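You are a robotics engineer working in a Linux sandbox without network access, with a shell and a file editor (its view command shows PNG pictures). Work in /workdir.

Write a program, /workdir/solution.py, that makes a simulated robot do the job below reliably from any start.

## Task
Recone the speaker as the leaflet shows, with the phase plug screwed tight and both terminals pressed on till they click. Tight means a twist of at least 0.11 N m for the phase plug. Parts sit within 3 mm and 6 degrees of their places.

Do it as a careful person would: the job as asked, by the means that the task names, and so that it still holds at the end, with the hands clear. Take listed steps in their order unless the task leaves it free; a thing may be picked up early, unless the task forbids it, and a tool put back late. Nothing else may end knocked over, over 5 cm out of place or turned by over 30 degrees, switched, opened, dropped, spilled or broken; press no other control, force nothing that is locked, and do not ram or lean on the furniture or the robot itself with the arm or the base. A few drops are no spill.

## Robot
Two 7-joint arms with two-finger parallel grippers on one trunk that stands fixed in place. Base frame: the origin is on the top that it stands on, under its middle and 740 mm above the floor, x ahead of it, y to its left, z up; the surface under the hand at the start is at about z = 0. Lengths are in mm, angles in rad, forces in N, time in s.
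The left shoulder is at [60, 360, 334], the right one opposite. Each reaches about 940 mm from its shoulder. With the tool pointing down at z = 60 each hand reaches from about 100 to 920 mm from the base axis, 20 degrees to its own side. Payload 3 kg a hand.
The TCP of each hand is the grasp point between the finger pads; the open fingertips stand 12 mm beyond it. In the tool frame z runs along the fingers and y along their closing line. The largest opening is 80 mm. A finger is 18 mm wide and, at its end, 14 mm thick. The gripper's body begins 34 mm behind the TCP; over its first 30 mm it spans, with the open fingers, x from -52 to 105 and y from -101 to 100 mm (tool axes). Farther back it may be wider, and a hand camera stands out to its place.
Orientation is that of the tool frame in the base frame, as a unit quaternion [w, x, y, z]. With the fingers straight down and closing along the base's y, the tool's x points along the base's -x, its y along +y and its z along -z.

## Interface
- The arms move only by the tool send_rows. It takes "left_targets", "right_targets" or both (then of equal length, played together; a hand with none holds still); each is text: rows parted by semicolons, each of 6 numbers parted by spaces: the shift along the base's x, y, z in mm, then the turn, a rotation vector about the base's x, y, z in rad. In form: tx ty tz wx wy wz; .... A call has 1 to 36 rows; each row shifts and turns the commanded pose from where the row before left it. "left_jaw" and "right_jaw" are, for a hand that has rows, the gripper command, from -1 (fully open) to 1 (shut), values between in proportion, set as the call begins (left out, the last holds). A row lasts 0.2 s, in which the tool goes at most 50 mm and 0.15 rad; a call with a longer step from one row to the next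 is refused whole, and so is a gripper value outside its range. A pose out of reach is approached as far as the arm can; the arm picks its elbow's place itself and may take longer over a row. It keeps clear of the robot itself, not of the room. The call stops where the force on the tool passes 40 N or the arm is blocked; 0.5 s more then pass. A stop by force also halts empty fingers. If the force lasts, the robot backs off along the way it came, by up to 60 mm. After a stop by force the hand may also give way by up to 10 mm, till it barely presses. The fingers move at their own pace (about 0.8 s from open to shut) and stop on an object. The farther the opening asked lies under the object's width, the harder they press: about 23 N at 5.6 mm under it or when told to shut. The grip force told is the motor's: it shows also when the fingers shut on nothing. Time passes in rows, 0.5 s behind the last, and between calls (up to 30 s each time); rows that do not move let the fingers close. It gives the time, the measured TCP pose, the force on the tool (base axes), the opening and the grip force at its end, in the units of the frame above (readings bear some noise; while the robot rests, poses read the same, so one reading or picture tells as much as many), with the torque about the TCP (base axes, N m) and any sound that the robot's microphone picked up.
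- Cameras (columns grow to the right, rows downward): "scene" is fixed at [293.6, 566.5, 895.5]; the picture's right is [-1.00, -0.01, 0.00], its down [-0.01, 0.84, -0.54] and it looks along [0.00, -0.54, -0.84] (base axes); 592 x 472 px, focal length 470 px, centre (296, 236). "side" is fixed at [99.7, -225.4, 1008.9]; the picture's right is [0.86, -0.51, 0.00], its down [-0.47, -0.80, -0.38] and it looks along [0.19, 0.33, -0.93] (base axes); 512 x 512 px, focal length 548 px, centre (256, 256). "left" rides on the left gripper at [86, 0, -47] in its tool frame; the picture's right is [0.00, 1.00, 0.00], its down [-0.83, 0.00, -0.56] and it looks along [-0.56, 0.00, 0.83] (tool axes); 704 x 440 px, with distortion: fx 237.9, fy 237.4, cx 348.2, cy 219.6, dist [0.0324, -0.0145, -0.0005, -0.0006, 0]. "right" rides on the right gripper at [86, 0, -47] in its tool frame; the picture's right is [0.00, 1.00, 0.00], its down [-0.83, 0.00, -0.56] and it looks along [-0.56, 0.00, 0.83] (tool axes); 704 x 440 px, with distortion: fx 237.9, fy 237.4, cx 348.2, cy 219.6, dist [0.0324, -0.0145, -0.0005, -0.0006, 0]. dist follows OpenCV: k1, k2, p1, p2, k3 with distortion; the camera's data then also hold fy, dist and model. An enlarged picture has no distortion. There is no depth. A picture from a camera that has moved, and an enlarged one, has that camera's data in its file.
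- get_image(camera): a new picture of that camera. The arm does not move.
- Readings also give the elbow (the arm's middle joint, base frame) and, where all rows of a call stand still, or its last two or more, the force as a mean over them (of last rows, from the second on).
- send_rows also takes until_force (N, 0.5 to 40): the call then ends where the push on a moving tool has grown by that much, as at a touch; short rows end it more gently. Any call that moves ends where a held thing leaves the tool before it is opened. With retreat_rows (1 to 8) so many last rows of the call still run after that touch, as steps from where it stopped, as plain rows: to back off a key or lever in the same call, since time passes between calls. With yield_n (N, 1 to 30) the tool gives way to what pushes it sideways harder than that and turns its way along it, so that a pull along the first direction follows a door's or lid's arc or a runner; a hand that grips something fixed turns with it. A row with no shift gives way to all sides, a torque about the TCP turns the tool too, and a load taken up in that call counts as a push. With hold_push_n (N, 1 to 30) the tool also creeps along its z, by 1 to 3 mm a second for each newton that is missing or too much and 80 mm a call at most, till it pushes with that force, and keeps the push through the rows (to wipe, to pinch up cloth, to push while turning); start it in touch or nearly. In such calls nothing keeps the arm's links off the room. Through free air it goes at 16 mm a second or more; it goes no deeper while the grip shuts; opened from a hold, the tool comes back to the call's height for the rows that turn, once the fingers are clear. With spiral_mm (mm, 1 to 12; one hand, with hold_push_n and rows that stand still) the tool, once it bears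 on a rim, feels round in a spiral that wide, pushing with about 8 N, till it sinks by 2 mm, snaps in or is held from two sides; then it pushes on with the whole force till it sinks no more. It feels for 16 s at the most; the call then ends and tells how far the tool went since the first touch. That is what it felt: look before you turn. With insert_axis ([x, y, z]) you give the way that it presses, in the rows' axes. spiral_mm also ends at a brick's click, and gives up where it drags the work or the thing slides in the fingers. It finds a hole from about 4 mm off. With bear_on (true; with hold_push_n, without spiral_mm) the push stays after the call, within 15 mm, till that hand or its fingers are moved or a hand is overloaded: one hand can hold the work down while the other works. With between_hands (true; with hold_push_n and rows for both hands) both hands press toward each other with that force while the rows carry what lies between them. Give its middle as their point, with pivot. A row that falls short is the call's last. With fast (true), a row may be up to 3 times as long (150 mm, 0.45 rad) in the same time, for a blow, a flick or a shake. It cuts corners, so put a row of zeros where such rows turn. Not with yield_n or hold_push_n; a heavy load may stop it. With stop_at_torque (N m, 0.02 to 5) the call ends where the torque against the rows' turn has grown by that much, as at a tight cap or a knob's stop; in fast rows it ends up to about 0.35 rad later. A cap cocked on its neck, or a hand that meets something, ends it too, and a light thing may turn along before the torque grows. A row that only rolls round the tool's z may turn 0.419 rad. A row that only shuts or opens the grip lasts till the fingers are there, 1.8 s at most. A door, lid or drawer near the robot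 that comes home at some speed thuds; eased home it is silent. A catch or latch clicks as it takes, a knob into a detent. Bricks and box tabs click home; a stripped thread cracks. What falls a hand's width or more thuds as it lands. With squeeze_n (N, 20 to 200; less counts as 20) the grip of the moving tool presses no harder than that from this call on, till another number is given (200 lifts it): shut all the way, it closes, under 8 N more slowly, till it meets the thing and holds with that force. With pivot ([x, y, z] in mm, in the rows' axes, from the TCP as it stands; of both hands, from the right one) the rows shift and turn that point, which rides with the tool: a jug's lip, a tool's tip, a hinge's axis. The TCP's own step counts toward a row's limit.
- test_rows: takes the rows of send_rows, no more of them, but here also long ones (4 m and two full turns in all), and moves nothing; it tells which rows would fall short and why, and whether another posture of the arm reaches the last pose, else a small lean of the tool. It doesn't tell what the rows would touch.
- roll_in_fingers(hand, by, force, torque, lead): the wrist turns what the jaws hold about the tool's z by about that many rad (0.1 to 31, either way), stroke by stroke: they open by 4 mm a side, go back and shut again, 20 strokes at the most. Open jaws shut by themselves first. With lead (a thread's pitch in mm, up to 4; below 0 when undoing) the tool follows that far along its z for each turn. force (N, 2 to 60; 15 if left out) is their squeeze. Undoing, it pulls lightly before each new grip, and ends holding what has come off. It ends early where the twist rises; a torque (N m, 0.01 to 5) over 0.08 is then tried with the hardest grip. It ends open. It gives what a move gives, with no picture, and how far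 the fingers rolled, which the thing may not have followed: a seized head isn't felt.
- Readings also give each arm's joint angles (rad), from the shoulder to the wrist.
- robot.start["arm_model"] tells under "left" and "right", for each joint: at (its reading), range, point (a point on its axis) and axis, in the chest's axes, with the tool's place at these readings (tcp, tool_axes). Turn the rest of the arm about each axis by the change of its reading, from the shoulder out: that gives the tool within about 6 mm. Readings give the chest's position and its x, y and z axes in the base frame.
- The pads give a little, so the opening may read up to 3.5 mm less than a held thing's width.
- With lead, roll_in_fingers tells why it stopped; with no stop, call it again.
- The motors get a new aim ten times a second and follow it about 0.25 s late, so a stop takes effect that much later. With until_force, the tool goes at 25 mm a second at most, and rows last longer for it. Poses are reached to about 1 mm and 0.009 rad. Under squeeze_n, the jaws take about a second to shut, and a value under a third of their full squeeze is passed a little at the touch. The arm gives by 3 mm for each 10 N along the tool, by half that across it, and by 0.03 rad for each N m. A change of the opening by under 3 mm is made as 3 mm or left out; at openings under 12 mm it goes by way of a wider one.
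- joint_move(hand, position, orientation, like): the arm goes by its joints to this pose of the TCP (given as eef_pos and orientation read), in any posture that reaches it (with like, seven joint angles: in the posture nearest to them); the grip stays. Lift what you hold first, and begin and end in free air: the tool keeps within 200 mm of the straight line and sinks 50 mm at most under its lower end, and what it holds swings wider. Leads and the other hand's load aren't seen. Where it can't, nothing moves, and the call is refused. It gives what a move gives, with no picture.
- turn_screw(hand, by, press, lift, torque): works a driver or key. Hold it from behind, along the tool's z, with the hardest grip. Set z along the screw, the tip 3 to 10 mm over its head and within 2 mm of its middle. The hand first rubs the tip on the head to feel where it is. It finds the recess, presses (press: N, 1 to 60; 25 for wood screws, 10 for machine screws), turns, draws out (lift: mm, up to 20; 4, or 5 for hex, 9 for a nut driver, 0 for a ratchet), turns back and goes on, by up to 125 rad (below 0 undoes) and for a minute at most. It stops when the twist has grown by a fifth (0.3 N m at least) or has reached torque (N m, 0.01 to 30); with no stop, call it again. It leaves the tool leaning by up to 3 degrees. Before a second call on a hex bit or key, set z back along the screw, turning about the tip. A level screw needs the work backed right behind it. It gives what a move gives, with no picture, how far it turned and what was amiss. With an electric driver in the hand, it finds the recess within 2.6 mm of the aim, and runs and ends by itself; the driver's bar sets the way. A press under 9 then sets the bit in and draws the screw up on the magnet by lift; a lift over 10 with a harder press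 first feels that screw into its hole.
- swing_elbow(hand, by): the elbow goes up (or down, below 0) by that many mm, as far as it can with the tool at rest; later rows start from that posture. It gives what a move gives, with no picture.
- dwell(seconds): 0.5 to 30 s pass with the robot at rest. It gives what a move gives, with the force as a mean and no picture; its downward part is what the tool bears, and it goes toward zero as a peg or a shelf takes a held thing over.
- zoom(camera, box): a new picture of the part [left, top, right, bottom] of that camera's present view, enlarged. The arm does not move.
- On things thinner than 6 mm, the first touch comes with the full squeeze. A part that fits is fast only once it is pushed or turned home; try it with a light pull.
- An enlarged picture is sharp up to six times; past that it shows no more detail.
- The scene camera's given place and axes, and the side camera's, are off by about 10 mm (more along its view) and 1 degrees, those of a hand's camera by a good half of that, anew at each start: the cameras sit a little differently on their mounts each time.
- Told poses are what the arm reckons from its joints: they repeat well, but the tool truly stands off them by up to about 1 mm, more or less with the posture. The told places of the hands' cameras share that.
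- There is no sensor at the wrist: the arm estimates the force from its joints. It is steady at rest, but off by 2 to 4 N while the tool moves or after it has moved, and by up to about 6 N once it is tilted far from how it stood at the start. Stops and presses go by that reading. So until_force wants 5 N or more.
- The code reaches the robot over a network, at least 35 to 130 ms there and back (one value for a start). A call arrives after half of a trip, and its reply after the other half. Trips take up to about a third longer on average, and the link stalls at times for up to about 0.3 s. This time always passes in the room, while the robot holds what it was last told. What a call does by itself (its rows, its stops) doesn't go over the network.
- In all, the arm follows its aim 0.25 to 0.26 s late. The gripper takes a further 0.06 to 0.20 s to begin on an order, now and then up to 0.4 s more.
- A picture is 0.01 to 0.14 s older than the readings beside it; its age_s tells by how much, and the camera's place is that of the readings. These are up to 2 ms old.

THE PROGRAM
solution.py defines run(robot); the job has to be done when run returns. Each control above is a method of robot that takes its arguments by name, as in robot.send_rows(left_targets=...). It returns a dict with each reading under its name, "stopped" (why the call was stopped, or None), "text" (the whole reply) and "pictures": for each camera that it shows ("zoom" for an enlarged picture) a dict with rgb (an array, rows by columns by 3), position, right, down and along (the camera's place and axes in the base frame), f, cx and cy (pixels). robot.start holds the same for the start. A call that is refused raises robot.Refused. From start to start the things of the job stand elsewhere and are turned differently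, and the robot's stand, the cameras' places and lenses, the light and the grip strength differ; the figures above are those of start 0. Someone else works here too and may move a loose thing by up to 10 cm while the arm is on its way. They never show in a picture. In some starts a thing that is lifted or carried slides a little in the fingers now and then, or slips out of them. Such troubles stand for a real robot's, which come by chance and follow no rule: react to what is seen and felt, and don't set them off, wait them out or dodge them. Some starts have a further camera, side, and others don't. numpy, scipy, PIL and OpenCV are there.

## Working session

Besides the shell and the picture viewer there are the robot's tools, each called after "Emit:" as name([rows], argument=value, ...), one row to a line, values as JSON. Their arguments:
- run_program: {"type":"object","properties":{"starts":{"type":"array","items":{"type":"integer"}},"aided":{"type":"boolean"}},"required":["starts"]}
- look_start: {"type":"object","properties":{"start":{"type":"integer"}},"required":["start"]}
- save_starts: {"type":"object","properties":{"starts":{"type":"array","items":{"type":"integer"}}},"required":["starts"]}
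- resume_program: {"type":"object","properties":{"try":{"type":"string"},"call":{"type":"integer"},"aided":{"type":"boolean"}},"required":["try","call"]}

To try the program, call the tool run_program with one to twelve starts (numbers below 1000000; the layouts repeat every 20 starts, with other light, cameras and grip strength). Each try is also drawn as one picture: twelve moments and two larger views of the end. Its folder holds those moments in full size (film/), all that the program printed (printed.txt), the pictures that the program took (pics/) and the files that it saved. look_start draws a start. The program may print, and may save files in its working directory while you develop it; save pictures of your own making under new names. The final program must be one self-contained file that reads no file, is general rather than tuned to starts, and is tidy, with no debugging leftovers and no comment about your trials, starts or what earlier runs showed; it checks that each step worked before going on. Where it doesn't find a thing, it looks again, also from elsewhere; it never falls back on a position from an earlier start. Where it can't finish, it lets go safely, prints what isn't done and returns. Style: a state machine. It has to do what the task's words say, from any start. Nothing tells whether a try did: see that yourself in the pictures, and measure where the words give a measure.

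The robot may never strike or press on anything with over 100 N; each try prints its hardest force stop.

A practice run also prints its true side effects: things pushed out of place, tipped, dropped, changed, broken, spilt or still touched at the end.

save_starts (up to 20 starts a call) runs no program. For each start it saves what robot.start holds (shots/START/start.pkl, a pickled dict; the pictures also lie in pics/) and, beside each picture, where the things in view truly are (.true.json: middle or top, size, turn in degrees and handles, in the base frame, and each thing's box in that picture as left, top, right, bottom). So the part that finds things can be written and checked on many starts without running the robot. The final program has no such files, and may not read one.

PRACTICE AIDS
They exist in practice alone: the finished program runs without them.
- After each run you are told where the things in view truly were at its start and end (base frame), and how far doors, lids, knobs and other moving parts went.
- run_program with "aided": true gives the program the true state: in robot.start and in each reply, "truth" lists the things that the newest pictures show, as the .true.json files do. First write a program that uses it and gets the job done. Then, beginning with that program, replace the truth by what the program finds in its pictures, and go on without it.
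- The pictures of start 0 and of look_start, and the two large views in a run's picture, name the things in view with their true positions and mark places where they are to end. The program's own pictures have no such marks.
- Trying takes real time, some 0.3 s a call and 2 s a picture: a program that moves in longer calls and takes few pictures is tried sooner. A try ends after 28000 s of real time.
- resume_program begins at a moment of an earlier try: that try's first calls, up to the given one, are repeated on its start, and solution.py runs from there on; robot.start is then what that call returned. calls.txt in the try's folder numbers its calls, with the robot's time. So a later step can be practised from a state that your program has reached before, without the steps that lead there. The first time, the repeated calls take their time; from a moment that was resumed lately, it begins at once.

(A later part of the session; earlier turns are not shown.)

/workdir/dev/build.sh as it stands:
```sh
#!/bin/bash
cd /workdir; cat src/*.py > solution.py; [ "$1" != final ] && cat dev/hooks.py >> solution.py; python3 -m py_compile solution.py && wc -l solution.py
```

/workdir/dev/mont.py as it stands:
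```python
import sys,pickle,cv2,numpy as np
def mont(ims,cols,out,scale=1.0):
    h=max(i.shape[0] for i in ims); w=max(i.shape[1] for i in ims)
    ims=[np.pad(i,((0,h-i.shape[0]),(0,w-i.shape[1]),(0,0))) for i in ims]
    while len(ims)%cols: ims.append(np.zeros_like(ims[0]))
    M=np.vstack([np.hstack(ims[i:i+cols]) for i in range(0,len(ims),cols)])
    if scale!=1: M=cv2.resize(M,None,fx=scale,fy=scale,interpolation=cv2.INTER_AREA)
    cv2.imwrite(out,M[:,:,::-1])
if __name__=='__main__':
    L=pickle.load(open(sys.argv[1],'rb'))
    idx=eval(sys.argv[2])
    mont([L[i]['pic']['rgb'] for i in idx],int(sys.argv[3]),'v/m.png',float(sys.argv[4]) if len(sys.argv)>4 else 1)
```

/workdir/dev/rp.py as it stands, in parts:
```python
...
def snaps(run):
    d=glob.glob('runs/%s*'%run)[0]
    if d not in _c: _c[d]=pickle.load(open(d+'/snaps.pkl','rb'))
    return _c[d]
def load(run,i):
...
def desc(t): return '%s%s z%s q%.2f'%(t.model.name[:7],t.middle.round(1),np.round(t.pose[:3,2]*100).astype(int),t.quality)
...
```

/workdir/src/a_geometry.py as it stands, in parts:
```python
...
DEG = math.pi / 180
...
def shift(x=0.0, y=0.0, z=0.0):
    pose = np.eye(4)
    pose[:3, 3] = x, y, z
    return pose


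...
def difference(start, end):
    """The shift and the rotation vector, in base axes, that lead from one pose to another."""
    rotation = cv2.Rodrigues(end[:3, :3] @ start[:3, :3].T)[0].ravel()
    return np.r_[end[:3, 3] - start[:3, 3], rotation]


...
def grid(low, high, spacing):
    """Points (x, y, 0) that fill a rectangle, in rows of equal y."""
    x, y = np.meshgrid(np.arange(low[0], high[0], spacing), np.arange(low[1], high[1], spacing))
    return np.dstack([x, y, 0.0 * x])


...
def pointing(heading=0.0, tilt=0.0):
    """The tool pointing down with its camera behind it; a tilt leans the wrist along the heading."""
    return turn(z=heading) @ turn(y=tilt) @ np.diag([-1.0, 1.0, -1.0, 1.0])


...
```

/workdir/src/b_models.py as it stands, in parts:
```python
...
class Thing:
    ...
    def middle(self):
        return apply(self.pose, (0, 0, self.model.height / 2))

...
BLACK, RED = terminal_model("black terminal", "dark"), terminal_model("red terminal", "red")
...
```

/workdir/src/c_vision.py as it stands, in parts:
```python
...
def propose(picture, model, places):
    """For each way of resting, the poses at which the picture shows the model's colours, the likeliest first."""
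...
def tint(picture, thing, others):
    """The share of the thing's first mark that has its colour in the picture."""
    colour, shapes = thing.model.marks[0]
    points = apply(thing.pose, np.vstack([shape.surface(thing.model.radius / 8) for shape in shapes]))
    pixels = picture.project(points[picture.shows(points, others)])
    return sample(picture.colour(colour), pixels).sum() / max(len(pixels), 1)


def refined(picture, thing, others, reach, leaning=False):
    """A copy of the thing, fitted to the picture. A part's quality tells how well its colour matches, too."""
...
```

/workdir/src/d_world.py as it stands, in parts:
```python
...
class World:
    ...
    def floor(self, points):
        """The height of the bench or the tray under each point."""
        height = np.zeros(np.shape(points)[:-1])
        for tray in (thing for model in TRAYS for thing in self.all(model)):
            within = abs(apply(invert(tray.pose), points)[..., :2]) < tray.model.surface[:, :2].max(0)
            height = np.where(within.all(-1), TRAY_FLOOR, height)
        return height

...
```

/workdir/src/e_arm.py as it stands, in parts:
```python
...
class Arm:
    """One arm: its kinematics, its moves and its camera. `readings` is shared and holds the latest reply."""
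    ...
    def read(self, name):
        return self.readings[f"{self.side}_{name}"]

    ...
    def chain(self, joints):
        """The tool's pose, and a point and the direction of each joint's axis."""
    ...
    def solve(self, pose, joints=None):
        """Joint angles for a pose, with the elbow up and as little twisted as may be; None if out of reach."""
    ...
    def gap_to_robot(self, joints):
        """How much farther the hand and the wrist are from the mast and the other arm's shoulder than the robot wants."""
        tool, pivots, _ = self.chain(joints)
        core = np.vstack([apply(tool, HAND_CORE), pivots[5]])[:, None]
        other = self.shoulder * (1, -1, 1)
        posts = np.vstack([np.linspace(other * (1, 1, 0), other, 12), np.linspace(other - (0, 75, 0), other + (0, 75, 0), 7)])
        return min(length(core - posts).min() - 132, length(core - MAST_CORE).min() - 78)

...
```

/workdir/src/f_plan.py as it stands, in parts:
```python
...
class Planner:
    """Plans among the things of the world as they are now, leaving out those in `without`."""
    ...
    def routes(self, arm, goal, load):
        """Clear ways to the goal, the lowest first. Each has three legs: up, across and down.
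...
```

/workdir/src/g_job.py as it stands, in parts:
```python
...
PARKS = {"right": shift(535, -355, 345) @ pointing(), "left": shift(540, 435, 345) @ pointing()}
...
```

View /workdir/runs/026_start213/film.png

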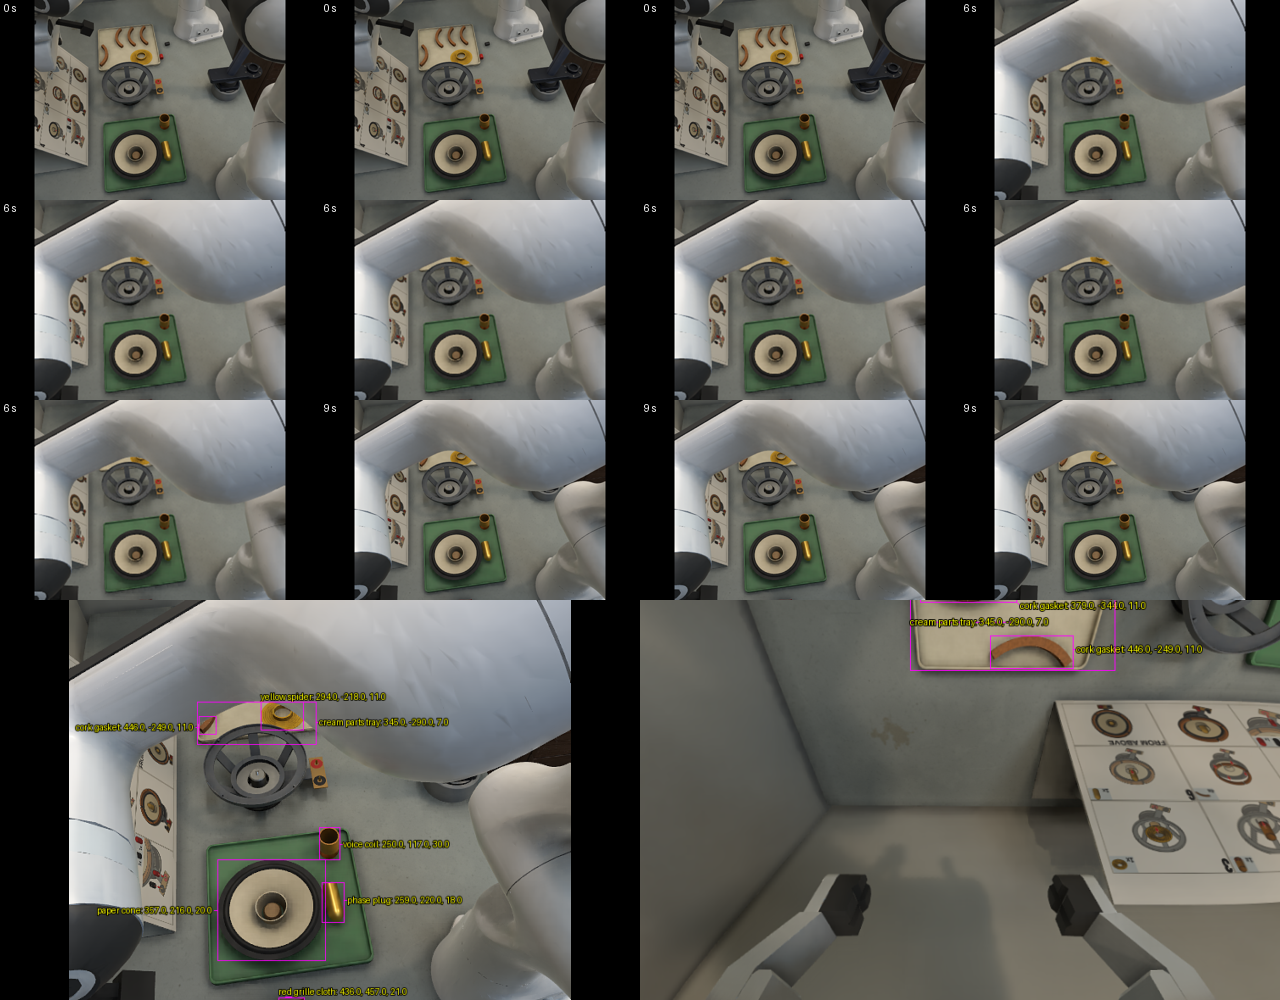

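```bash
cd /workdir; seg(){ grep -n "" runs/$1/dev.log | awk -v a="$2" '$0~a{g=1} g' | head -$3 | sed 's/\["stopped in row.*//' | cut -c1-${4:-170}; echo; }; declare -f seg > dev/seg.sh; grep -n "left 26.1" runs/026_start216/dev.log; n=$(grep -n "left 26.1" runs/026_start216/dev.log | cut -d: -f1); sed -n "$((n-18)),$((n+32))p" runs/026_start216/dev.log | sed 's/\["stopped in row.*//' | cut -c1-170
```

```text
483:  left 26.1 F [0.8, 1.8, -0.9] off [1.2 1. ] False
    pic 143 r (322.2 -149.7 29.9 h45 t0)
  sees True black t[ 323.8 -147.3   14.9] z[  0   0 100] q0.74 err[-0.2  1.7 -0.1] tilt0
    pic 144 r (321.8 -149.1 77.7 h45 t0)
  hold True op 15.2 [-3.9  0.7  9.7] lean 0.6 black t[ 324.1 -145.9   68. ] z[ -1   1 100] q0.68 err[ 1.1  2.1 -1. ] tilt0
CARRY t=1013 cpu=92 black terminal 
ALIGN t=1023 cpu=92 black terminal 
    pic 145 r (191.2 86.0 80.3 h-5 t0)
  hold True op 15.2 [-2.7  0.3  9.7] lean 0.7 black t[193.9  86.2  70.6] z[  0  -1 100] q0.29 err[ 1.9  0.2 -1.4] tilt1
  board True [306.2  66.1   0.4] yaw 0.09
    pic 146 r (192.1 85.6 74.1 h-5 t0)
  hold True op 15.2 [-3.1  0.4  9.8] lean 0.1 black t[195.2  85.7  64.3] z[  0   0 100] q0.31 err[ 1.3 -0.3 -0.7] tilt0
  board True [306.2  66.2   0.4] yaw 0.05
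  aligned [-0.1  0.5 -0.1  0.8  1.7  3.8]
INSERT t=1026 cpu=93 black terminal 
    ! send_rows (192.5 86.6 63.8 h-5 t0) F [1.2, 2.7, 2.0] op 15.2 stopped in row 3 (right hand): touch 
    ! send_rows (192.4 87.5 63.9 h-5 t0) F [1.6, 1.0, 0.9] op 15.2 stopped in row 3 (right hand): touch 
    ! send_rows (192.4 87.6 63.9 h-5 t0) F [1.7, 1.1, 3.0] op 15.2 stopped in row 3 (right hand): touch 
    ! send_rows (192.4 87.6 63.9 h-5 t0) F [1.9, 1.8, 2.4] op 15.2 stopped in row 4 (right hand): touch 
  left 26.1 F [0.8, 1.8, -0.9] off [1.2 1. ] False
ALIGN t=1036 cpu=93 black terminal 
    pic 147 r (193.3 86.9 81.4 h-5 t0)
  hold True op 15.2 [-2.3  0.3  9.7] lean 0.4 black t[195.6  87.   71.7] z[  0  -1 100] q0.36 err[ 1.6 -0.  -1.3] tilt0
  board True [306.3  66.2   0.4] yaw 0.02
    pic 148 r (192.5 86.3 74.1 h-5 t1)
  hold True op 15.2 [-3.6  0.2  9.8] lean 0.8 black t[196.   86.1  64.3] z[  1   1 100] q0.34 err[ 2.1  0.1 -0.7] tilt1
  board True [306.5  66.1   0.4] yaw -0.00
  aligned [ 0.6  0.2  0.2  5.1 -0.7 -3.3]
INSERT t=1039 cpu=94 black terminal 
    ! send_rows (191.5 85.8 63.7 h-5 t0) F [2.0, 1.9, 2.1] op 15.2 stopped in row 4 (right hand): touch 
    ! send_rows (191.9 85.9 63.7 h-5 t0) F [0.7, 1.6, 1.9] op 15.2 stopped in row 2 (right hand): touch 
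    ! send_rows (192.5 86.7 63.8 h-5 t0) F [0.3, 1.8, 1.7] op 15.2 stopped in row 3 (right hand): touch 
    ! send_rows (192.5 86.8 63.8 h-5 t0) F [0.0, 2.5, 1.3] op 14.9 stopped in row 3 (right hand): touch 
  left 26.0 F [1.3, 2.1, 0.3] off [1.1 0.6] False
ALIGN t=1049 cpu=94 black terminal 
    pic 149 r (193.0 86.8 81.3 h-5 t0)
  hold True op 14.9 [-2.6  0.6  9.7] lean 0.3 black t[195.6  87.1  71.6] z[  0   0 100] q0.36 err[ 1.6  0.1 -0.4] tilt1
  board True [306.2  66.4   0.5] yaw 0.03
    pic 150 r (191.7 86.8 74.4 h-5 t0)
  hold True op 14.9 [-2.8  0.3  9.8] lean 0.2 black t[194.4  86.9  64.6] z[  0   0 100] q0.33 err[ 1.5 -0.2 -0.4] tilt1
  board True [306.3  66.2   0.4] yaw 0.01
  aligned [ 1.6 -0.5 -0.2 -3.8 -3.9  3. ]
INSERT t=1052 cpu=94 black terminal 
    ! send_rows (191.0 86.4 63.9 h-5 t0) F [0.2, 0.7, 1.7] op 14.9 stopped in row 3 (right hand): touch 
    ! send_rows (191.1 86.3 63.9 h-5 t0) F [-0.7, 0.5, 1.3] op 14.9 stopped in row 2 (right hand): touch 
    ! send_rows (191.1 86.3 63.9 h-5 t0) F [-0.3, 3.0, 0.6] op 14.9 stopped in row 3 (right hand): touch 
    ! send_rows (191.1 86.3 63.9 h-5 t0) F [0.5, 0.8, 0.4] op 14.9 stopped in row 3 (right hand): touch 
  left 26.0 F [0.9, 2.5, 1.1] off [-1.3 -0.5] False
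ALIGN t=1062 cpu=94 black terminal 
    pic 151 r (191.3 85.7 81.3 h-5 t0)
  hold True op 14.9 [-2.8  0.5  9.7] lean 0.4 black t[194.1  85.8  71.6] z[  0   1 100] q0.35 err[ 1.1 -0.2 -1.4] tilt1
  board True [306.2  66.1   0.5] yaw -0.08
```

```bash
cd /workdir; n=$(grep -n "left 46.9" runs/026_start210/dev.log | cut -d: -f1); sed -n "$((n-22)),$((n+22))p" runs/026_start210/dev.log | sed 's/\["stopped in row.*//' | cut -c1-330
```

```text
APPROACH t=434 cpu=53 phase plug 
PICK t=441 cpu=53 phase plug S right w25 o46
    pic 77 r (251.8 298.4 100.5 h90 t-0)
  sees True phase p[253.9 299.2  36.4] z[  0   0 100] q0.89 err[0.9 1.2 0.4] tilt0
    pic 78 r (254.4 299.2 59.9 h90 t-0)
  sees True phase p[254.1 299.6  36.2] z[  0   0 100] q0.91 err[1.1 1.6 0.2] tilt0
    pic 79 r (254.4 299.2 107.0 h90 t0)
  hold True op 25.1 [-0.3 -0.9 17.9] lean 1.6 phase p[255.2 299.4  89. ] z[  3   0 100] q0.78 err[1.2 1.4 0. ] tilt2
CARRY t=449 cpu=54 phase plug 
ALIGN t=455 cpu=54 phase plug 
    pic 80 r (352.5 64.1 149.7 h59 t0)
  hold True op 25.1 [-0.5 -0.1 18.1] lean 0.1 phase p[353.2  64.2 131.6] z[  0   0 100] q0.87 err[ 1.2  1.2 -0.4] tilt0
  speaker True [355.9  65.7  -0.6] yaw -0.56 q0.57
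    pic 81 r (356.3 65.5 142.2 h59 t-0)
  hold True op 25.1 [-0.6  0.1 18.1] lean 0.5 phase p[356.9  65.9 124.1] z[  0  -1 100] q0.86 err[0.9 1.9 0.1] tilt0
  speaker True [355.9  65.7  -0.6] yaw -0.53 q0.56
  aligned [ 0.6 -0.2  0.1  3.3 -1.7 -4. ]
INSERT t=460 cpu=56 phase plug 
    ! send_rows (355.4 66.3 110.5 h59 t1) F [-1.4, 0.3, 0.7] op 25.1 stopped in row 15 (right hand): touch 
    ! send_rows (355.7 66.4 110.6 h59 t1) F [-1.4, -0.5, 0.8] op 25.1 stopped in row 3 (right hand): touch 
    ! send_rows (356.6 67.3 110.4 h59 t1) F [-0.3, -0.9, -0.3] op 25.1 stopped in row 4 (right hand): touch 
    ! send_rows (358.1 67.8 109.6 h59 t1) F [-1.0, -0.6, 0.7] op 25.1 stopped in row 4 (right hand): touch 
  left 46.9 F [-0.2, 0.1, -1.2] off [2.  2.4] False
ALIGN t=473 cpu=56 phase plug 
    pic 82 r (357.4 67.8 149.9 h59 t0)
  hold True op 25.1 [ 1.1  0.1 17.7] lean 8.7 phase p[357.1  66.6 132.2] z[ 8 13 99] q0.91 err[1.1 1.6 0.2] tilt9
  speaker True [356.1  65.8  -0.7] yaw -0.53 q0.56
    pic 83 r (355.0 64.6 142.2 h59 t-8)
  hold True op 25.1 [ 1.1 -0.1 17.7] lean 0.4 phase p[356.3  65.6 124.5] z[ -1   0 100] q0.85 err[ 1.3  1.6 -0.5] tilt0
  speaker True [356.2  65.9  -0.5] yaw -0.55 q0.57
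  aligned [ 0.   0.2 -0.6 -5.9 -1.9  3.4]
INSERT t=478 cpu=58 phase plug 
    ! send_rows (356.9 65.5 103.4 h59 t-8) F [3.0, 1.3, -2.5] op 25.1 stopped in row 17 (right hand): touch 
  left 0.6 F [3.0, 1.3, -2.5] off [1.9 0.5] False
SCREW t=482 cpu=58 phase plug 
    ! roll_in_fingers (356.1 64.6 106.6 h-92 t7) F [-0.1, 0.3, 0.6] op 39.6 None ['fingers rolled: 18.326', 'strokes: 7']
    ! roll_in_fingers (356.0 64.0 107.4 h71 t-8) F [-0.5, -1.2, -0.3] op 38.5 the twist at the wrist rose to the torque asked for ['fingers rolled: 6.353', 'strokes: 5', 'stopped: the twist at the wrist rose to the torque asked for']
  left 4.6 F [-0.5, -1.2, -0.3] off [ 1. -1.] True
CHECK t=591 cpu=58 phase plug 
    pic 84 r (355.9 64.8 152.1 h71 t-8)
  speaker True [356.4  66.1  -0.4] yaw -0.45 q0.57
INSPECT t=594 cpu=58 black terminal 
    pic 85 l (206.4 -90.5 120.3 h-120 t2)
    pic 86 l (206.4 -90.5 120.3 h-120 t2)
  pin True black t[ 199.5 -104.4    7.8] z[60 80  0] q0.78 err[ 0.5  0.6 -0.2] tilt90
```

```bash
cd /workdir; for d in runs/02[2-6]*; do echo -n "$(basename $d | cut -c5-) "; grep -o "fingers rolled: [0-9.]*" $d/dev.log | cut -d' ' -f3 | tr '\n' '+'; echo -n "; "; done; echo; n=$(grep -n "leant on" runs/026_start218/dev.log | cut -d: -f1); sed -n "$((n-8)),$((n+8))p" runs/026_start218/dev.log | sed 's/\["stopped in row.*//' | cut -c1-200; echo; grep -n "" runs/026_start218/dev.log | awk '/INSPECT t=684/{g=1} g' | head -48 | sed 's/\["stopped in row.*//' | cut -c1-170
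```

```text
start15 ; start6 18.151+6.789+; start6 ; start0 18.151+7.156+; start15 17.453+7.679+; start2 17.453+7.837+; start9 18.151+6.789+; start201 ; start203 19.897+4.992+; start204 18.151+6.789+; start205 ; start211 17.279+7.854+; start9 18.151+7.243+; start201 18.151+6.772+; start205 18.151+6.912+; start207 18.151+6.772+; start208 18.151+6.807+; start210 18.326+6.353+; start212 ; start213 ; start214 18.151+6.789+; start216 17.104+7.871+; start217 18.151+6.789+; start218 18.151+6.789+; start219 ; 
  speaker True [356.5  62.5   0.1] yaw -0.36 q0.50
  sits True [ 0.7  1.3 -0. ] gasket[275.   64.3  88.1] z[  0   0 100] q0.61 err[ 0.2 -0.8  0.1] tilt0
INSPECT t=429 cpu=54 phase plug 
    pic 79 r (246.1 274.0 143.3 h100 t2)
    pic 80 r (246.1 274.0 143.3 h100 t2)
  pin True phase p[246.5 291.6  36.4] z[  0   0 100] q0.77 err[ 0.5 -1.4  0.4] tilt0
APPROACH t=440 cpu=55 phase plug 
    no travel r (246.5 291.6 99.9 h45 t-0)
    ! send_rows (245.1 290.4 126.8 h105 t0) F [-2.0, 0.8, 0.6] op 45.5 None ['the right forearm leant on something, up to 6 N']
PICK t=447 cpu=56 phase plug S right w25 o46
    pic 81 r (245.7 290.6 96.9 h105 t0)
  sees True phase p[246.5 291.7  36.4] z[  0   0 100] q0.81 err[ 0.5 -1.3  0.4] tilt0
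    pic 82 r (245.7 292.1 59.5 h105 t-0)
  sees True phase p[246.6 291.9  36.3] z[  0   0 100] q0.84 err[ 0.6 -1.1  0.3] tilt0
    pic 83 r (246.8 291.1 107.7 h106 t0)
  hold True op 24.8 [-0.9 -0.  18.8] lean 0.9 phase p[246.5 291.9  88.9] z[  2   1 100] q0.78 err[ 0.5 -1.1 -0.1] tilt1
CARRY t=455 cpu=57 phase plug 

341:INSPECT t=684 cpu=65 red terminal 
342:    pic 101 l (120.5 -77.0 117.6 h-60 t2)
343:    pic 102 l (120.5 -77.0 117.6 h-60 t2)
344:  pin True red ter[127.7 -91.2   7.9] z[-41  91   0] q0.90 err[ 0.7  0.8 -0.1] tilt90
345:APPROACH t=699 cpu=66 red terminal 
346:    no travel r (124.8 -84.7 61.9 h114 t42)
347:    no travel r (124.8 -84.7 61.9 h114 t42)
348:    no travel r (124.8 -84.7 61.9 h-66 t-30)
349:PICK t=722 cpu=69 red terminal T right w15 o30
350:    pic 103 r (125.2 -84.5 60.8 h-66 t-24)
351:  sees True red ter[127.  -93.6   7.9] z[-40  92   0] q0.79 err[ 0.  -1.6 -0.1] tilt90
352:    pic 104 r (124.4 -87.6 21.7 h-66 t-24)
353:  sees True red ter[126.9 -93.7   7.7] z[-41  91   0] q0.52 err[-0.1 -1.7 -0.3] tilt90
354:    pic 105 r (123.9 -87.5 69.5 h-66 t-24)
355:  hold True op 15.2 [-1.8 -0.3  9.7] lean 89.7 red ter[125.9 -92.8  61.4] z[-42  91   1] q0.79 err[-0.1 -0.8  0.4] tilt90
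356:SET_DOWN t=729 cpu=70 red terminal 
357:    pic 106 r (125.2 -87.7 45.4 h-67 t-25)
358:  hold True op 15.2 [ 1.1 -0.4  7.4] lean 84.2 red ter[125.7 -89.7  38.2] z[-44  89  10] q0.78 err[-2.3  3.3  1.2] tilt90
359:    ! send_rows (125.4 -87.9 16.6 h-67 t-24) F [-1.5, 1.5, 2.0] op 15.2 stopped in row 11 (right hand): touch 
360:RELEASE t=736 cpu=70 red terminal 
361:INSPECT t=740 cpu=70 red terminal 
362:    pic 107 l (117.8 -76.2 120.6 h-60 t2)
363:    pic 108 l (117.8 -76.2 120.6 h-60 t2)
364:  pin True red ter[128.5 -92.2   7.9] z[-39  92   0] q0.87 err[ 0.5  0.8 -0.2] tilt90
365:APPROACH t=759 cpu=71 red terminal 
366:    no travel r (125.8 -85.7 61.9 h113 t42)
367:    no travel r (125.8 -85.7 61.9 h113 t42)
368:    no travel r (125.8 -85.7 61.9 h-67 t-30)
369:PICK t=782 cpu=74 red terminal T right w15 o30
370:    pic 109 r (126.1 -85.9 61.5 h-67 t-24)
371:  sees True red ter[128.3 -94.6   7.9] z[-39  92   0] q0.82 err[ 0.3 -1.6 -0.1] tilt90
372:    pic 110 r (125.6 -87.2 22.1 h-67 t-24)
373:  sees True red ter[128.3 -95.5   7.7] z[-40  92   0] q0.54 err[ 0.3 -2.5 -0.3] tilt90
374:    pic 111 r (124.9 -89.3 69.2 h-66 t-24)
375:  hold True op 15.2 [-2.  -0.4 11.4] lean 79.8 red ter[127.2 -95.3  59.6] z[-42  89  18] q0.75 err[ 0.2 -2.3 -1.4] tilt90
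376:SET_DOWN t=789 cpu=75 red terminal 
377:    no travel r (125.5 -88.0 46.0 h-68 t-34)
378:    pic 112 r (124.9 -89.3 69.2 h-66 t-24)
379:  hold True op 15.2 [-1.8 -0.4 11.6] lean 77.9 red ter[127.1 -95.3  59.3] z[-42  88  21] q0.82 err[ 0.1 -2.3 -1.7] tilt90
380:RELEASE t=794 cpu=75 red terminal 
381:INSPECT t=798 cpu=75 red terminal 
382:    pic 113 l (118.3 -80.0 118.3 h-60 t2)
383:    pic 114 l (118.3 -80.0 118.3 h-60 t2)
384:  pin True red ter[127.7 -92.8   7.9] z[-41  91   0] q0.88 err[ 0.7  0.2 -0.2] tilt90
385:APPROACH t=817 cpu=77 red terminal 
386:    no travel r (124.9 -86.3 61.9 h114 t42)
387:    no travel r (124.9 -86.3 61.9 h114 t42)
388:    no travel r (124.9 -86.3 61.9 h-66 t-30)grep: runs/023_start6/dev.log: No such file or directory
```

```bash
cd /workdir; grep -l "leant" runs/*/dev.log; grep -h -B1 -A1 "leant" runs/026_start218/calls.txt | cut -c1-600; cat > /tmp/a.py <<'EOF'
exec(open('dev/rp.py').read().split("if __name__")[0])
import pickle
s=pickle.load(open('shots/18/start.pkl','rb'))
r=Arm(None,'right',s,PARKS['right']); l=Arm(None,'left',s,PARKS['left'])
S=snaps('026_start218')
for i in (79,81,82):
    j=S[i]['joints']; t,p,a=r.chain(j)
    print(i,np.round(j,2),'elbow',p[3].round(),'wrist',p[5].round(),'gap',r.gap_to_robot(j))
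j=l.solve(l.park); t,p,a=l.chain(j); print('left', p[3].round(), p[5].round())
EOF
python3 /tmp/a.py; ls runs/026_start218 runs/026_start218/film; grep -n "44[0-9]\.[0-9]" runs/026_start218/calls.txt | cut -c1-200 | head
```

```text
runs/026_start218/dev.log
79 [ 0.82  0.66  0.55  1.72 -0.44  0.92 -0.2 ] elbow [ 199. -148.  540.] wrist [242. 195. 355.] gap 18.421957670566314
81 [ 0.77  0.81  0.61  1.66 -0.57  0.86 -0.21] elbow [ 224. -134.  504.] wrist [251. 203. 304.] gap 14.557507659852575
82 [ 0.81  0.87  0.56  1.65 -0.61  0.8  -0.19] elbow [ 227. -122.  484.] wrist [251. 204. 266.] gap 13.75713653726038
left [ 80. 363. 660.] [453. 421. 552.]
runs/026_start218:
calls.txt
dev.log
film
film.png
pics
printed.txt
snaps.pkl
solution.py

runs/026_start218/film:
00_0s.png
01_42s.png
02_85s.png
03_109s.png
04_160s.png
05_224s.png
06_318s.png
07_441s.png
08_684s.png
09_807s.png
10_945s.png
11_1059s.png
305:305 440.3 s send_rows
306:306 440.4 s zoom
307:307 440.6 s zoom
308:308 442.7 s send_rows
309:309 443.3 s test_rows
310:310 446.4 s send_rows
311:311 447.2 s send_rows
312:312 447.3 s zoom
313:313 449.4 s send_rows
314:314 449.5 s zoom
```

View /workdir/runs/026_start218/film/07_441s.png

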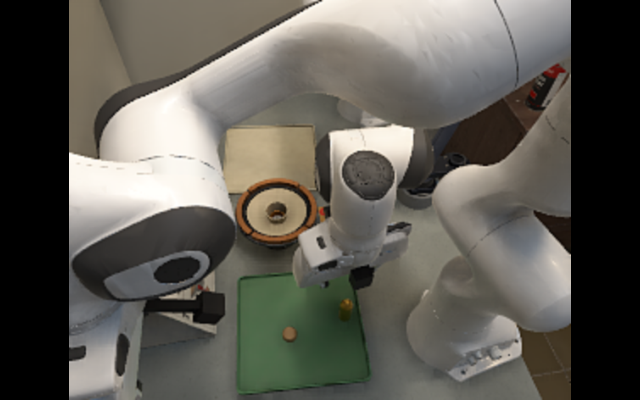

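```bash
cd /workdir; sed -n 1,30p runs/026_start218/printed.txt | cut -c1-300; ls runs/026_start218/pics | head -3; python3 - <<'EOF'
import pickle
s=pickle.load(open('shots/18/start.pkl','rb'))
print(s['pictures'].keys()); print(s['pictures']['scene']['position'])
EOF
```

```text
000_left.json
000_left.png
000_right.json
dict_keys(['scene', 'right', 'left', 'side'])
[-95.4   9.6 876. ]
```

```bash
cd /workdir; python3 - <<'EOF'
import cv2,numpy as np,pickle
ims=[]
for i,c in ((18,'side'),(18,'scene'),(13,'scene'),(0,'side')):
    s=pickle.load(open(f'shots/{i}/start.pkl','rb'))
    p=s['pictures'][c]; print(i,c,p['position'])
    im=np.array(p['rgb'])[:,:,::-1]; ims.append(cv2.resize(im,(int(im.shape[1]*420/im.shape[0]),420)))
w=max(ims[0].shape[1]+ims[1].shape[1],ims[2].shape[1]+ims[3].shape[1])
rows=[np.hstack(ims[:2]),np.hstack(ims[2:])]
cv2.imwrite('v/m.png',np.vstack([np.pad(r,((0,0),(0,w-r.shape[1]),(0,0))) for r in rows]))
EOF
```

```text
18 side [ 235.1  -58.5 1047.7]
18 scene [-95.4   9.6 876. ]
13 scene [611.6 583.4 641. ]
0 side [  99.7 -225.4 1008.9]
```

View /workdir/v/m.png

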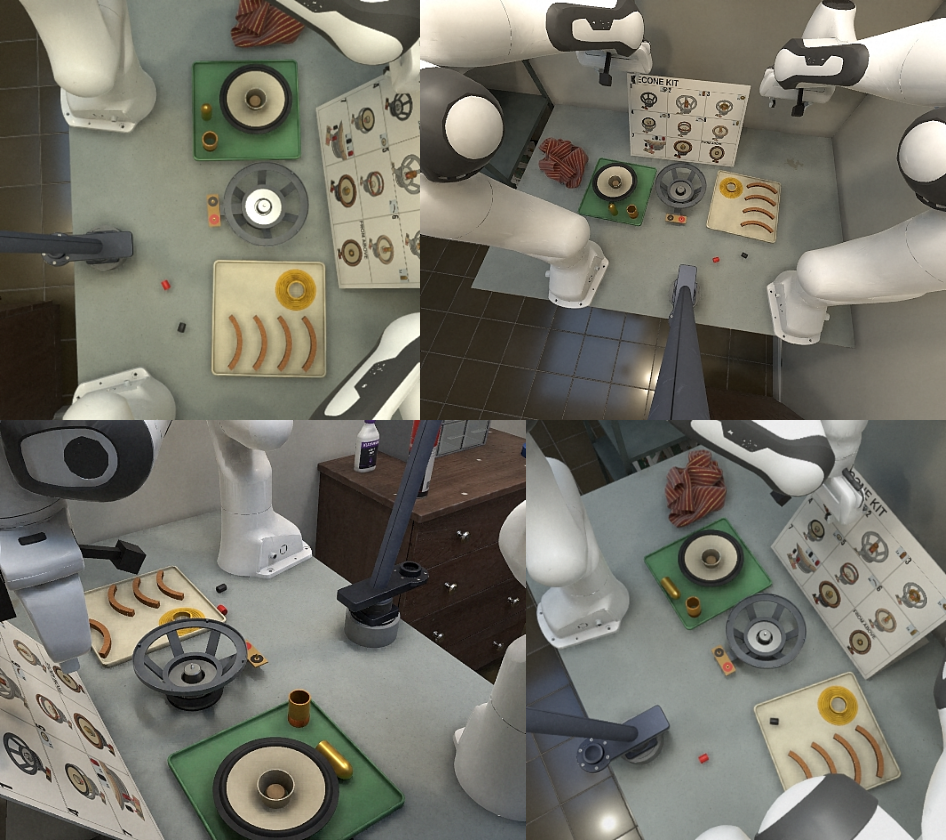

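```bash
cd /workdir; cat > solution.py <<'EOF'
def run(robot):
    s=robot.start
    print([l for l in s['text'].split('\n') if 'joint' in l or 'elbow' in l or 'eef' in l or 'leant' in l])
    for c in ('scene','side','left'):
        try: robot.get_image(camera=c)
        except Exception as e: print(e)
EOF
```

```text
(no output)
```

Emit:
resume_program(try="026_start218", call=310)

```text
start 218: the program ran to its end; ended at 447 s after 3 calls; force stops 0; side effects: none; picture: runs/027_start218/film.png
truly, at the start (base frame, mm): voice coil middle [249.0, 223.0, 30.0], turned -93.0 degrees; yellow spider middle [416.0, -124.0, 11.0], turned -95.0 degrees; paper cone middle [362.0, 317.0, 20.0], turned -93.0 degrees; cork gasket middle [433.0, -242.0, 11.0], turned -95.0 degrees; cork gasket middle [380.0, -237.0, 11.0], turned -95.0 degrees; cork gasket middle [326.0, -232.0, 11.0], turned -95.0 degrees; cork gasket middle [272.0, -227.0, 11.0], turned -95.0 degrees; phase plug middle [246.0, 293.0, 36.0], turned -93.0 degrees; red terminal middle [127.0, -92.0, 8.0], turned -156.0 degrees; black terminal middle [157.0, -187.0, 8.0], turned 158.0 degrees; recone leaflet middle [605.0, 85.0, 133.0], turned -89.0 degrees; speaker basket middle [340.0, 65.0, 43.0], turned -90.0 degrees; green parts tray middle [339.0, 300.0, 9.0], turned -93.0 degrees; cream parts tray middle [351.0, -180.0, 7.0], turned -95.0 degrees
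truly, at the end (base frame, mm): voice coil middle [357.0, 64.0, 37.0], turned -112.0 degrees; paper cone middle [357.0, 64.0, 71.0], turned -93.0 degrees; cork gasket middle [285.0, 65.0, 88.0], turned 90.0 degrees; cork gasket middle [429.0, 64.0, 88.0], turned -91.0 degrees; cork gasket middle [357.0, -8.0, 88.0], turned -180.0 degrees; cork gasket middle [357.0, 136.0, 88.0], turned 0.0 degrees; phase plug middle [246.0, 293.0, 36.0], turned -93.0 degrees; red terminal middle [127.0, -92.0, 8.0], turned -156.0 degrees; black terminal middle [157.0, -187.0, 8.0], turned 158.0 degrees; green parts tray middle [339.0, 300.0, 9.0], turned -93.0 degrees; speaker basket middle [341.0, 65.0, 43.0], turned -90.0 degrees; red grille cloth middle [436.0, 557.0, 21.0], its own corners [[453.0, 646.0, 1.0], [517.0, 549.0, 1.0], [337.0, 503.0, 1.0], [368.0, 551.0, 37.0]], 23% lying open; recone leaflet middle [605.0, 85.0, 133.0], turned -89.0 degrees
['left_eef_pos: [539.6, 435.2, 345.2]', 'left_joint angles: [-0.215, -0.195, 0.058, 2.253, 0.012, 1.084, -0.161]', 'left_elbow: [80.0, 360.1, 659.9]', 'right_eef_pos: [245.3, 290.5, 126.9]', 'right_joint angles: [0.752, 0.757, 0.639, 1.672, -0.546, 0.901, -0.223]', 'right_elbow: [219.8, -143.0, 518.2]', "right joints allow a turn about the tool's z of: [0.175, -3.665]", 'the right forearm leant on something, up to 6 N']
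```

```bash
cd /workdir; ls runs/027_start218/pics | tail -8; python3 - <<'EOF'
import cv2,numpy as np,glob,json
ims=[]
for c in ('scene','side','left'):
    fs=sorted(glob.glob(f'runs/027_start218/pics/*_{c}.png'))
    if fs:
        im=cv2.imread(fs[-1]); ims.append(cv2.resize(im,(int(im.shape[1]*440/im.shape[0]),440))); print(fs[-1],json.load(open(fs[-1][:-3]+'json'))['position'])
cv2.imwrite('v/m.png',np.hstack(ims))
EOF
```

```text
352_scene.json
352_scene.png
353_side.json
353_side.png
354_left.json
354_left.png
runs/027_start218/pics/352_scene.png [376.5, 634.3, 819.3]
runs/027_start218/pics/353_side.png [37.2, -22.1, 1006.6]
runs/027_start218/pics/354_left.png [453.9, 434.8, 392.5]
```

View /workdir/v/m.png

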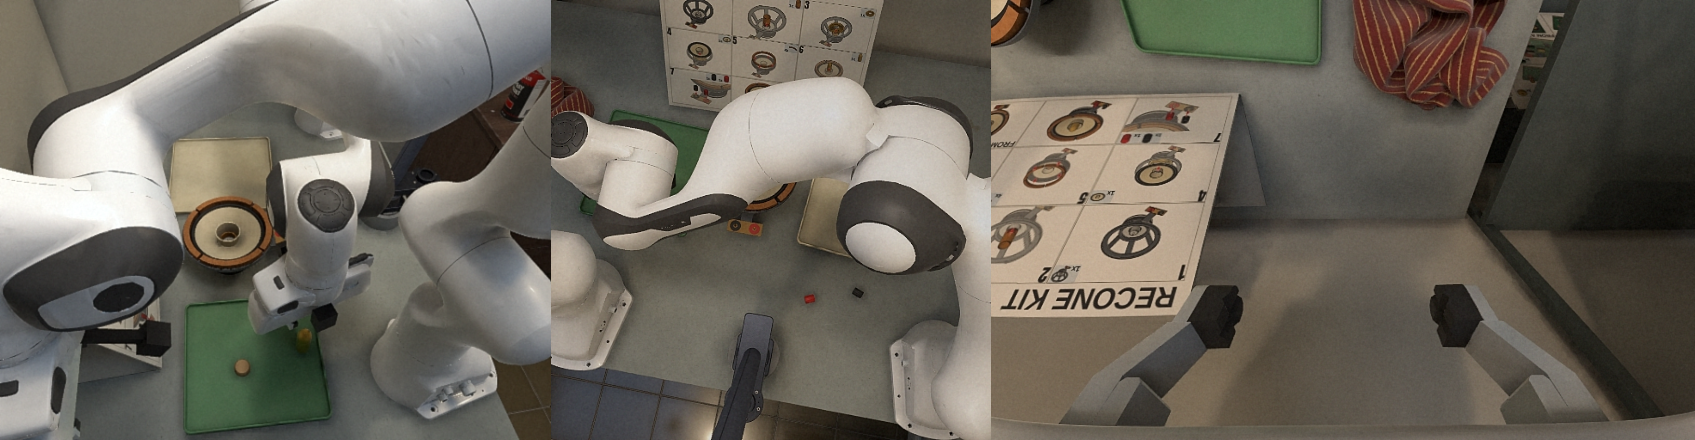

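```bash
cd /workdir; dev/build.sh >/dev/null; cat > /tmp/a.py <<'EOF'
exec(open('dev/rp.py').read().split("if __name__")[0])
import pickle
s=pickle.load(open('shots/18/start.pkl','rb'))
r=Arm(None,'right',s,PARKS['right']); l=Arm(None,'left',s,PARKS['left'])
pic,world,part,sn=load('026_start218',80)
s['right_joint angles']=sn['joints']; s['right_opening']=46; r.aim=sn['tool']
goal=shift(246.5,291.6,99.9)@pointing(105*DEG)
print(r.limits.round(2).T)
print(sn['joints'], r.solve(goal).round(2))
for legs in Planner([r,l],world).routes(r,goal,np.empty((0,3))):
    for p in legs[1]: print(p[:3,3].round(),(difference(goal,p)[3:]/DEG).round(1))
    break
EOF
python3 /tmp/a.py; sed -n '/def load/,/return/p' dev/rp.py
```

```text
[[-2.78 -1.65 -2.78  0.18 -2.78 -0.5  -3.57]
 [ 2.78  1.65  2.78  2.96  2.78  3.04  2.  ]]
[ 0.82  0.66  0.55  1.72 -0.44  0.93 -0.2 ] [ 1.29  0.69  0.    1.69 -0.    0.77 -0.54]
[246. 275. 142.] [-2.7 -0.3 -4.5]
[246. 277. 141.] [-2.9 -0.1 -4. ]
[246. 278. 140.] [-3.   0.1 -3.6]
[246. 279. 139.] [-3.1  0.3 -3.2]
[246. 281. 138.] [-3.   0.4 -2.8]
[246. 282. 137.] [-2.9  0.5 -2.5]
[246. 283. 136.] [-2.7  0.6 -2.1]
[246. 285. 135.] [-2.5  0.6 -1.8]
[246. 286. 134.] [-2.1  0.5 -1.4]
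[246. 288. 133.] [-1.7  0.5 -1.1]
[246. 289. 132.] [-1.2  0.3 -0.7]
[246. 290. 131.] [-0.6  0.2 -0.4]
[246. 292. 130.] [0. 0. 0.]
def load(run,i):
    s=snaps(run)[i]; T=s['told']
    data=dict(right=T[:3,0],down=T[:3,1],along=T[:3,2],position=T[:3,3],f=s['focal'],cx=s['centre'][0]+.5,cy=s['centre'][1]+.5,rgb=cv2.imdecode(s['rgb'],1))
    pic=Picture(data,Camera(s['mount'].copy(),s['cast'],s['cal']),Thing(Model('fingers',finger_boxes(s['opening']-1,s['opening']+3)),s['tool']))
    w=World(); part=None
    for n,p,q,seated,cur in s['things']:
        if n in MODELS:
            t=Thing(MODELS[n],p.copy(),q); w.things.append(t)
            if seated:
                b=w.all(BASKET)[0]
                w.seated[min((x for st in STEPS for x in st if x.model is t.model),key=lambda x:length((b.pose@x.pose-p)[:3,3]))]=t
            if cur: part=t
    return pic,w,part,s
```

```bash
cd /workdir; for r in 201 207 208 217 205; do n=$(grep -n "sees False black" runs/026_start$r/dev.log | head -1 | cut -d: -f1); echo == $r; sed -n "$((n-9)),$((n))p" runs/026_start$r/dev.log | sed 's/\["stopped in row.*//' | grep -v "^APPR\|^REL" | cut -c1-130; done
```

```text
== 201
    ! send_rows (357.2 -154.9 26.5 h-60 t54) F [0.1, 1.8, 1.7] op 15.0 stopped in row 10 (left hand): touch 
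INSPECT t=766 cpu=72 black terminal 
    pic 110 l (349.5 -133.9 126.4 h-60 t2)
    pic 111 l (349.5 -133.9 126.4 h-60 t2)
  pin True black t[ 355.9 -152.5   12.9] z[ 39 -92   0] q0.46 err[ 1.9 -1.5 -2.1] tilt0
PICK t=778 cpu=73 black terminal T left w15 o30
    pic 112 l (362.4 -158.2 67.0 h-67 t42)
  sees False black t[ 355.9 -152.5   12.9] z[ 39 -92   0] q0.46 err[ 1.9 -1.5 -2.1] tilt0
== 207
    ! send_rows (359.3 -153.7 24.9 h-180 t-36) F [-1.0, 0.1, 1.6] op 15.2 stopped in row 11 (left hand): touch 
INSPECT t=602 cpu=59 black terminal 
    pic 91 l (344.2 -142.2 126.7 h-60 t2)
    pic 92 l (344.2 -142.2 126.7 h-60 t2)
  pin True black t[ 354.1 -155.2   12.9] z[ 50 -87   0] q0.46 err[ 1.1 -1.2 -2.1] tilt0
PICK t=620 cpu=61 black terminal T left w15 o30
    pic 93 l (357.8 -163.4 66.9 h-60 t42)
  sees False black t[ 354.1 -155.2   12.9] z[ 50 -87   0] q0.46 err[ 1.1 -1.2 -2.1] tilt0
== 208
    ! send_rows (327.7 -148.0 25.4 h-180 t-36) F [0.2, -0.5, 1.1] op 15.4 stopped in row 11 (left hand): touch 
INSPECT t=685 cpu=63 black terminal 
    pic 98 l (311.1 -131.2 127.2 h-60 t2)
    pic 99 l (311.1 -131.2 127.2 h-60 t2)
  pin True black t[ 322.1 -148.1   12.9] z[ 59 -80   0] q0.47 err[-0.9 -0.1 -2.1] tilt0
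PICK t=704 cpu=65 black terminal T left w15 o30
    pic 100 l (326.5 -151.2 66.1 h-54 t42)
  sees False black t[ 322.1 -148.1   12.9] z[ 59 -80   0] q0.47 err[-0.9 -0.1 -2.1] tilt0
== 217
INSPECT t=549 cpu=56 black terminal 
    pic 79 l (186.0 -150.9 118.0 h-60 t2)
    pic 80 l (186.0 -150.9 118.0 h-60 t2)
  pin True black t[ 194.9 -166.6    7.8] z[ 67 -75   0] q0.81 err[-1.1  0.4 -0.2] tilt90
PICK t=577 cpu=57 black terminal T left w15 o30
    pic 81 l (199.1 -172.2 60.2 h132 t-30)
  sees True black t[ 196.2 -167.4    7.8] z[ 65 -76   0] q0.89 err[ 0.2 -0.4 -0.2] tilt90
    pic 82 l (200.3 -173.1 20.8 h131 t-30)
  sees False black t[ 196.2 -167.4    7.8] z[ 65 -76   0] q0.89 err[ 0.2 -0.4 -0.2] tilt90
== 205
INSPECT t=715 cpu=69 black terminal 
    pic 106 l (158.2 -126.3 116.2 h-20 t2)
    pic 107 l (158.2 -126.3 116.2 h-20 t2)
  pin True black t[ 174.9 -133.5    7.9] z[ 92 -39   0] q0.82 err[-0.1 -0.5 -0.1] tilt90
PICK t=744 cpu=71 black terminal T left w15 o30
    pic 108 l (180.3 -134.8 59.2 h157 t-24)
  sees True black t[ 175.5 -133.9    7.8] z[ 92 -39   0] q0.81 err[ 0.5 -0.9 -0.2] tilt90
    pic 109 l (182.5 -137.5 21.9 h157 t-24)
  sees False black t[ 175.5 -133.9    7.8] z[ 92 -39   0] q0.81 err[ 0.5 -0.9 -0.2] tilt90
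```

```bash
cd /workdir; cat > /tmp/a.py <<'EOF'
exec(open('dev/rp.py').read().split("if __name__")[0])
ims=[]
for run,i in (('026_start201',111),('026_start207',92),('026_start217',82),('026_start218',106)):
    pic,w,part,s=load(run,i)
    ims.append(cv2.resize(pic.rgb.astype(np.uint8)[:,:,::-1],(528,330)))
    if i in (111,92):
        others=w.others(part); print(run,desc(part))
        places=grid(part.middle-40,part.middle+40,3); places[...,2]=w.floor(places)
        for poses in propose(pic,BLACK,places):
            for p in itertools.islice(poses,3):
                t=refined(pic,Thing(BLACK,p),others,4.5); print('  ',Thing(BLACK,p).middle.round(1),desc(t),'tint %.2f'%tint(pic,t,others))
        t=refined(pic,part,others,4.5); print('  from known',desc(t))
cv2.imwrite('v/m.png',np.vstack([np.hstack(ims[:2]),np.hstack(ims[2:])]))
EOF
python3 /tmp/a.py
```

```text
026_start201 black t[ 355.6 -152.6   16.1] z[-10  18  98] q0.72
   [ 357.2 -157.1   14.9] black t[ 357.1 -155.3   14.9] z[  0   0 100] q0.35 tint 0.80
   [ 351.2 -145.1   14.9] black t[ 349.9 -141.9   14.9] z[  0   0 100] q0.18 tint 0.43
   [ 358.3 -156.8   12.9] black t[ 355.9 -152.5   12.9] z[-39  92   0] q0.46 tint 0.81
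   [ 356.9 -156.4   12.9] black t[ 355.8 -152.6   12.9] z[ 44 -90   0] q0.41 tint 0.80
   [ 357.4 -157.3   12.9] black t[ 355.5 -157.9   12.9] z[94 34  0] q0.21 tint 0.54
  from known black t[ 355.6 -152.5   16.1] z[-11  18  98] q0.69
026_start207 black t[ 354.2 -154.6   16.2] z[-15  15  98] q0.68
   [ 349.8 -150.2   14.9] black t[ 350.9 -149.    14.9] z[  0   0 100] q0.30 tint 0.63
   [ 355.8 -162.2   14.9] black t[ 356.4 -158.9   14.9] z[  0   0 100] q0.29 tint 0.76
   [ 355.5 -158.2   12.9] black t[ 354.2 -155.3   12.9] z[ 50 -87   0] q0.45 tint 0.78
   [ 356.8 -158.9   12.9] black t[ 354.1 -155.2   12.9] z[-50  87   0] q0.46 tint 0.78
   [ 356.3 -157.9   12.9] black t[ 358.4 -157.2   12.9] z[-53 -85   0] q0.15 tint 0.56
  from known black t[ 354.1 -155.1   16.2] z[-11  18  98] q0.70
```

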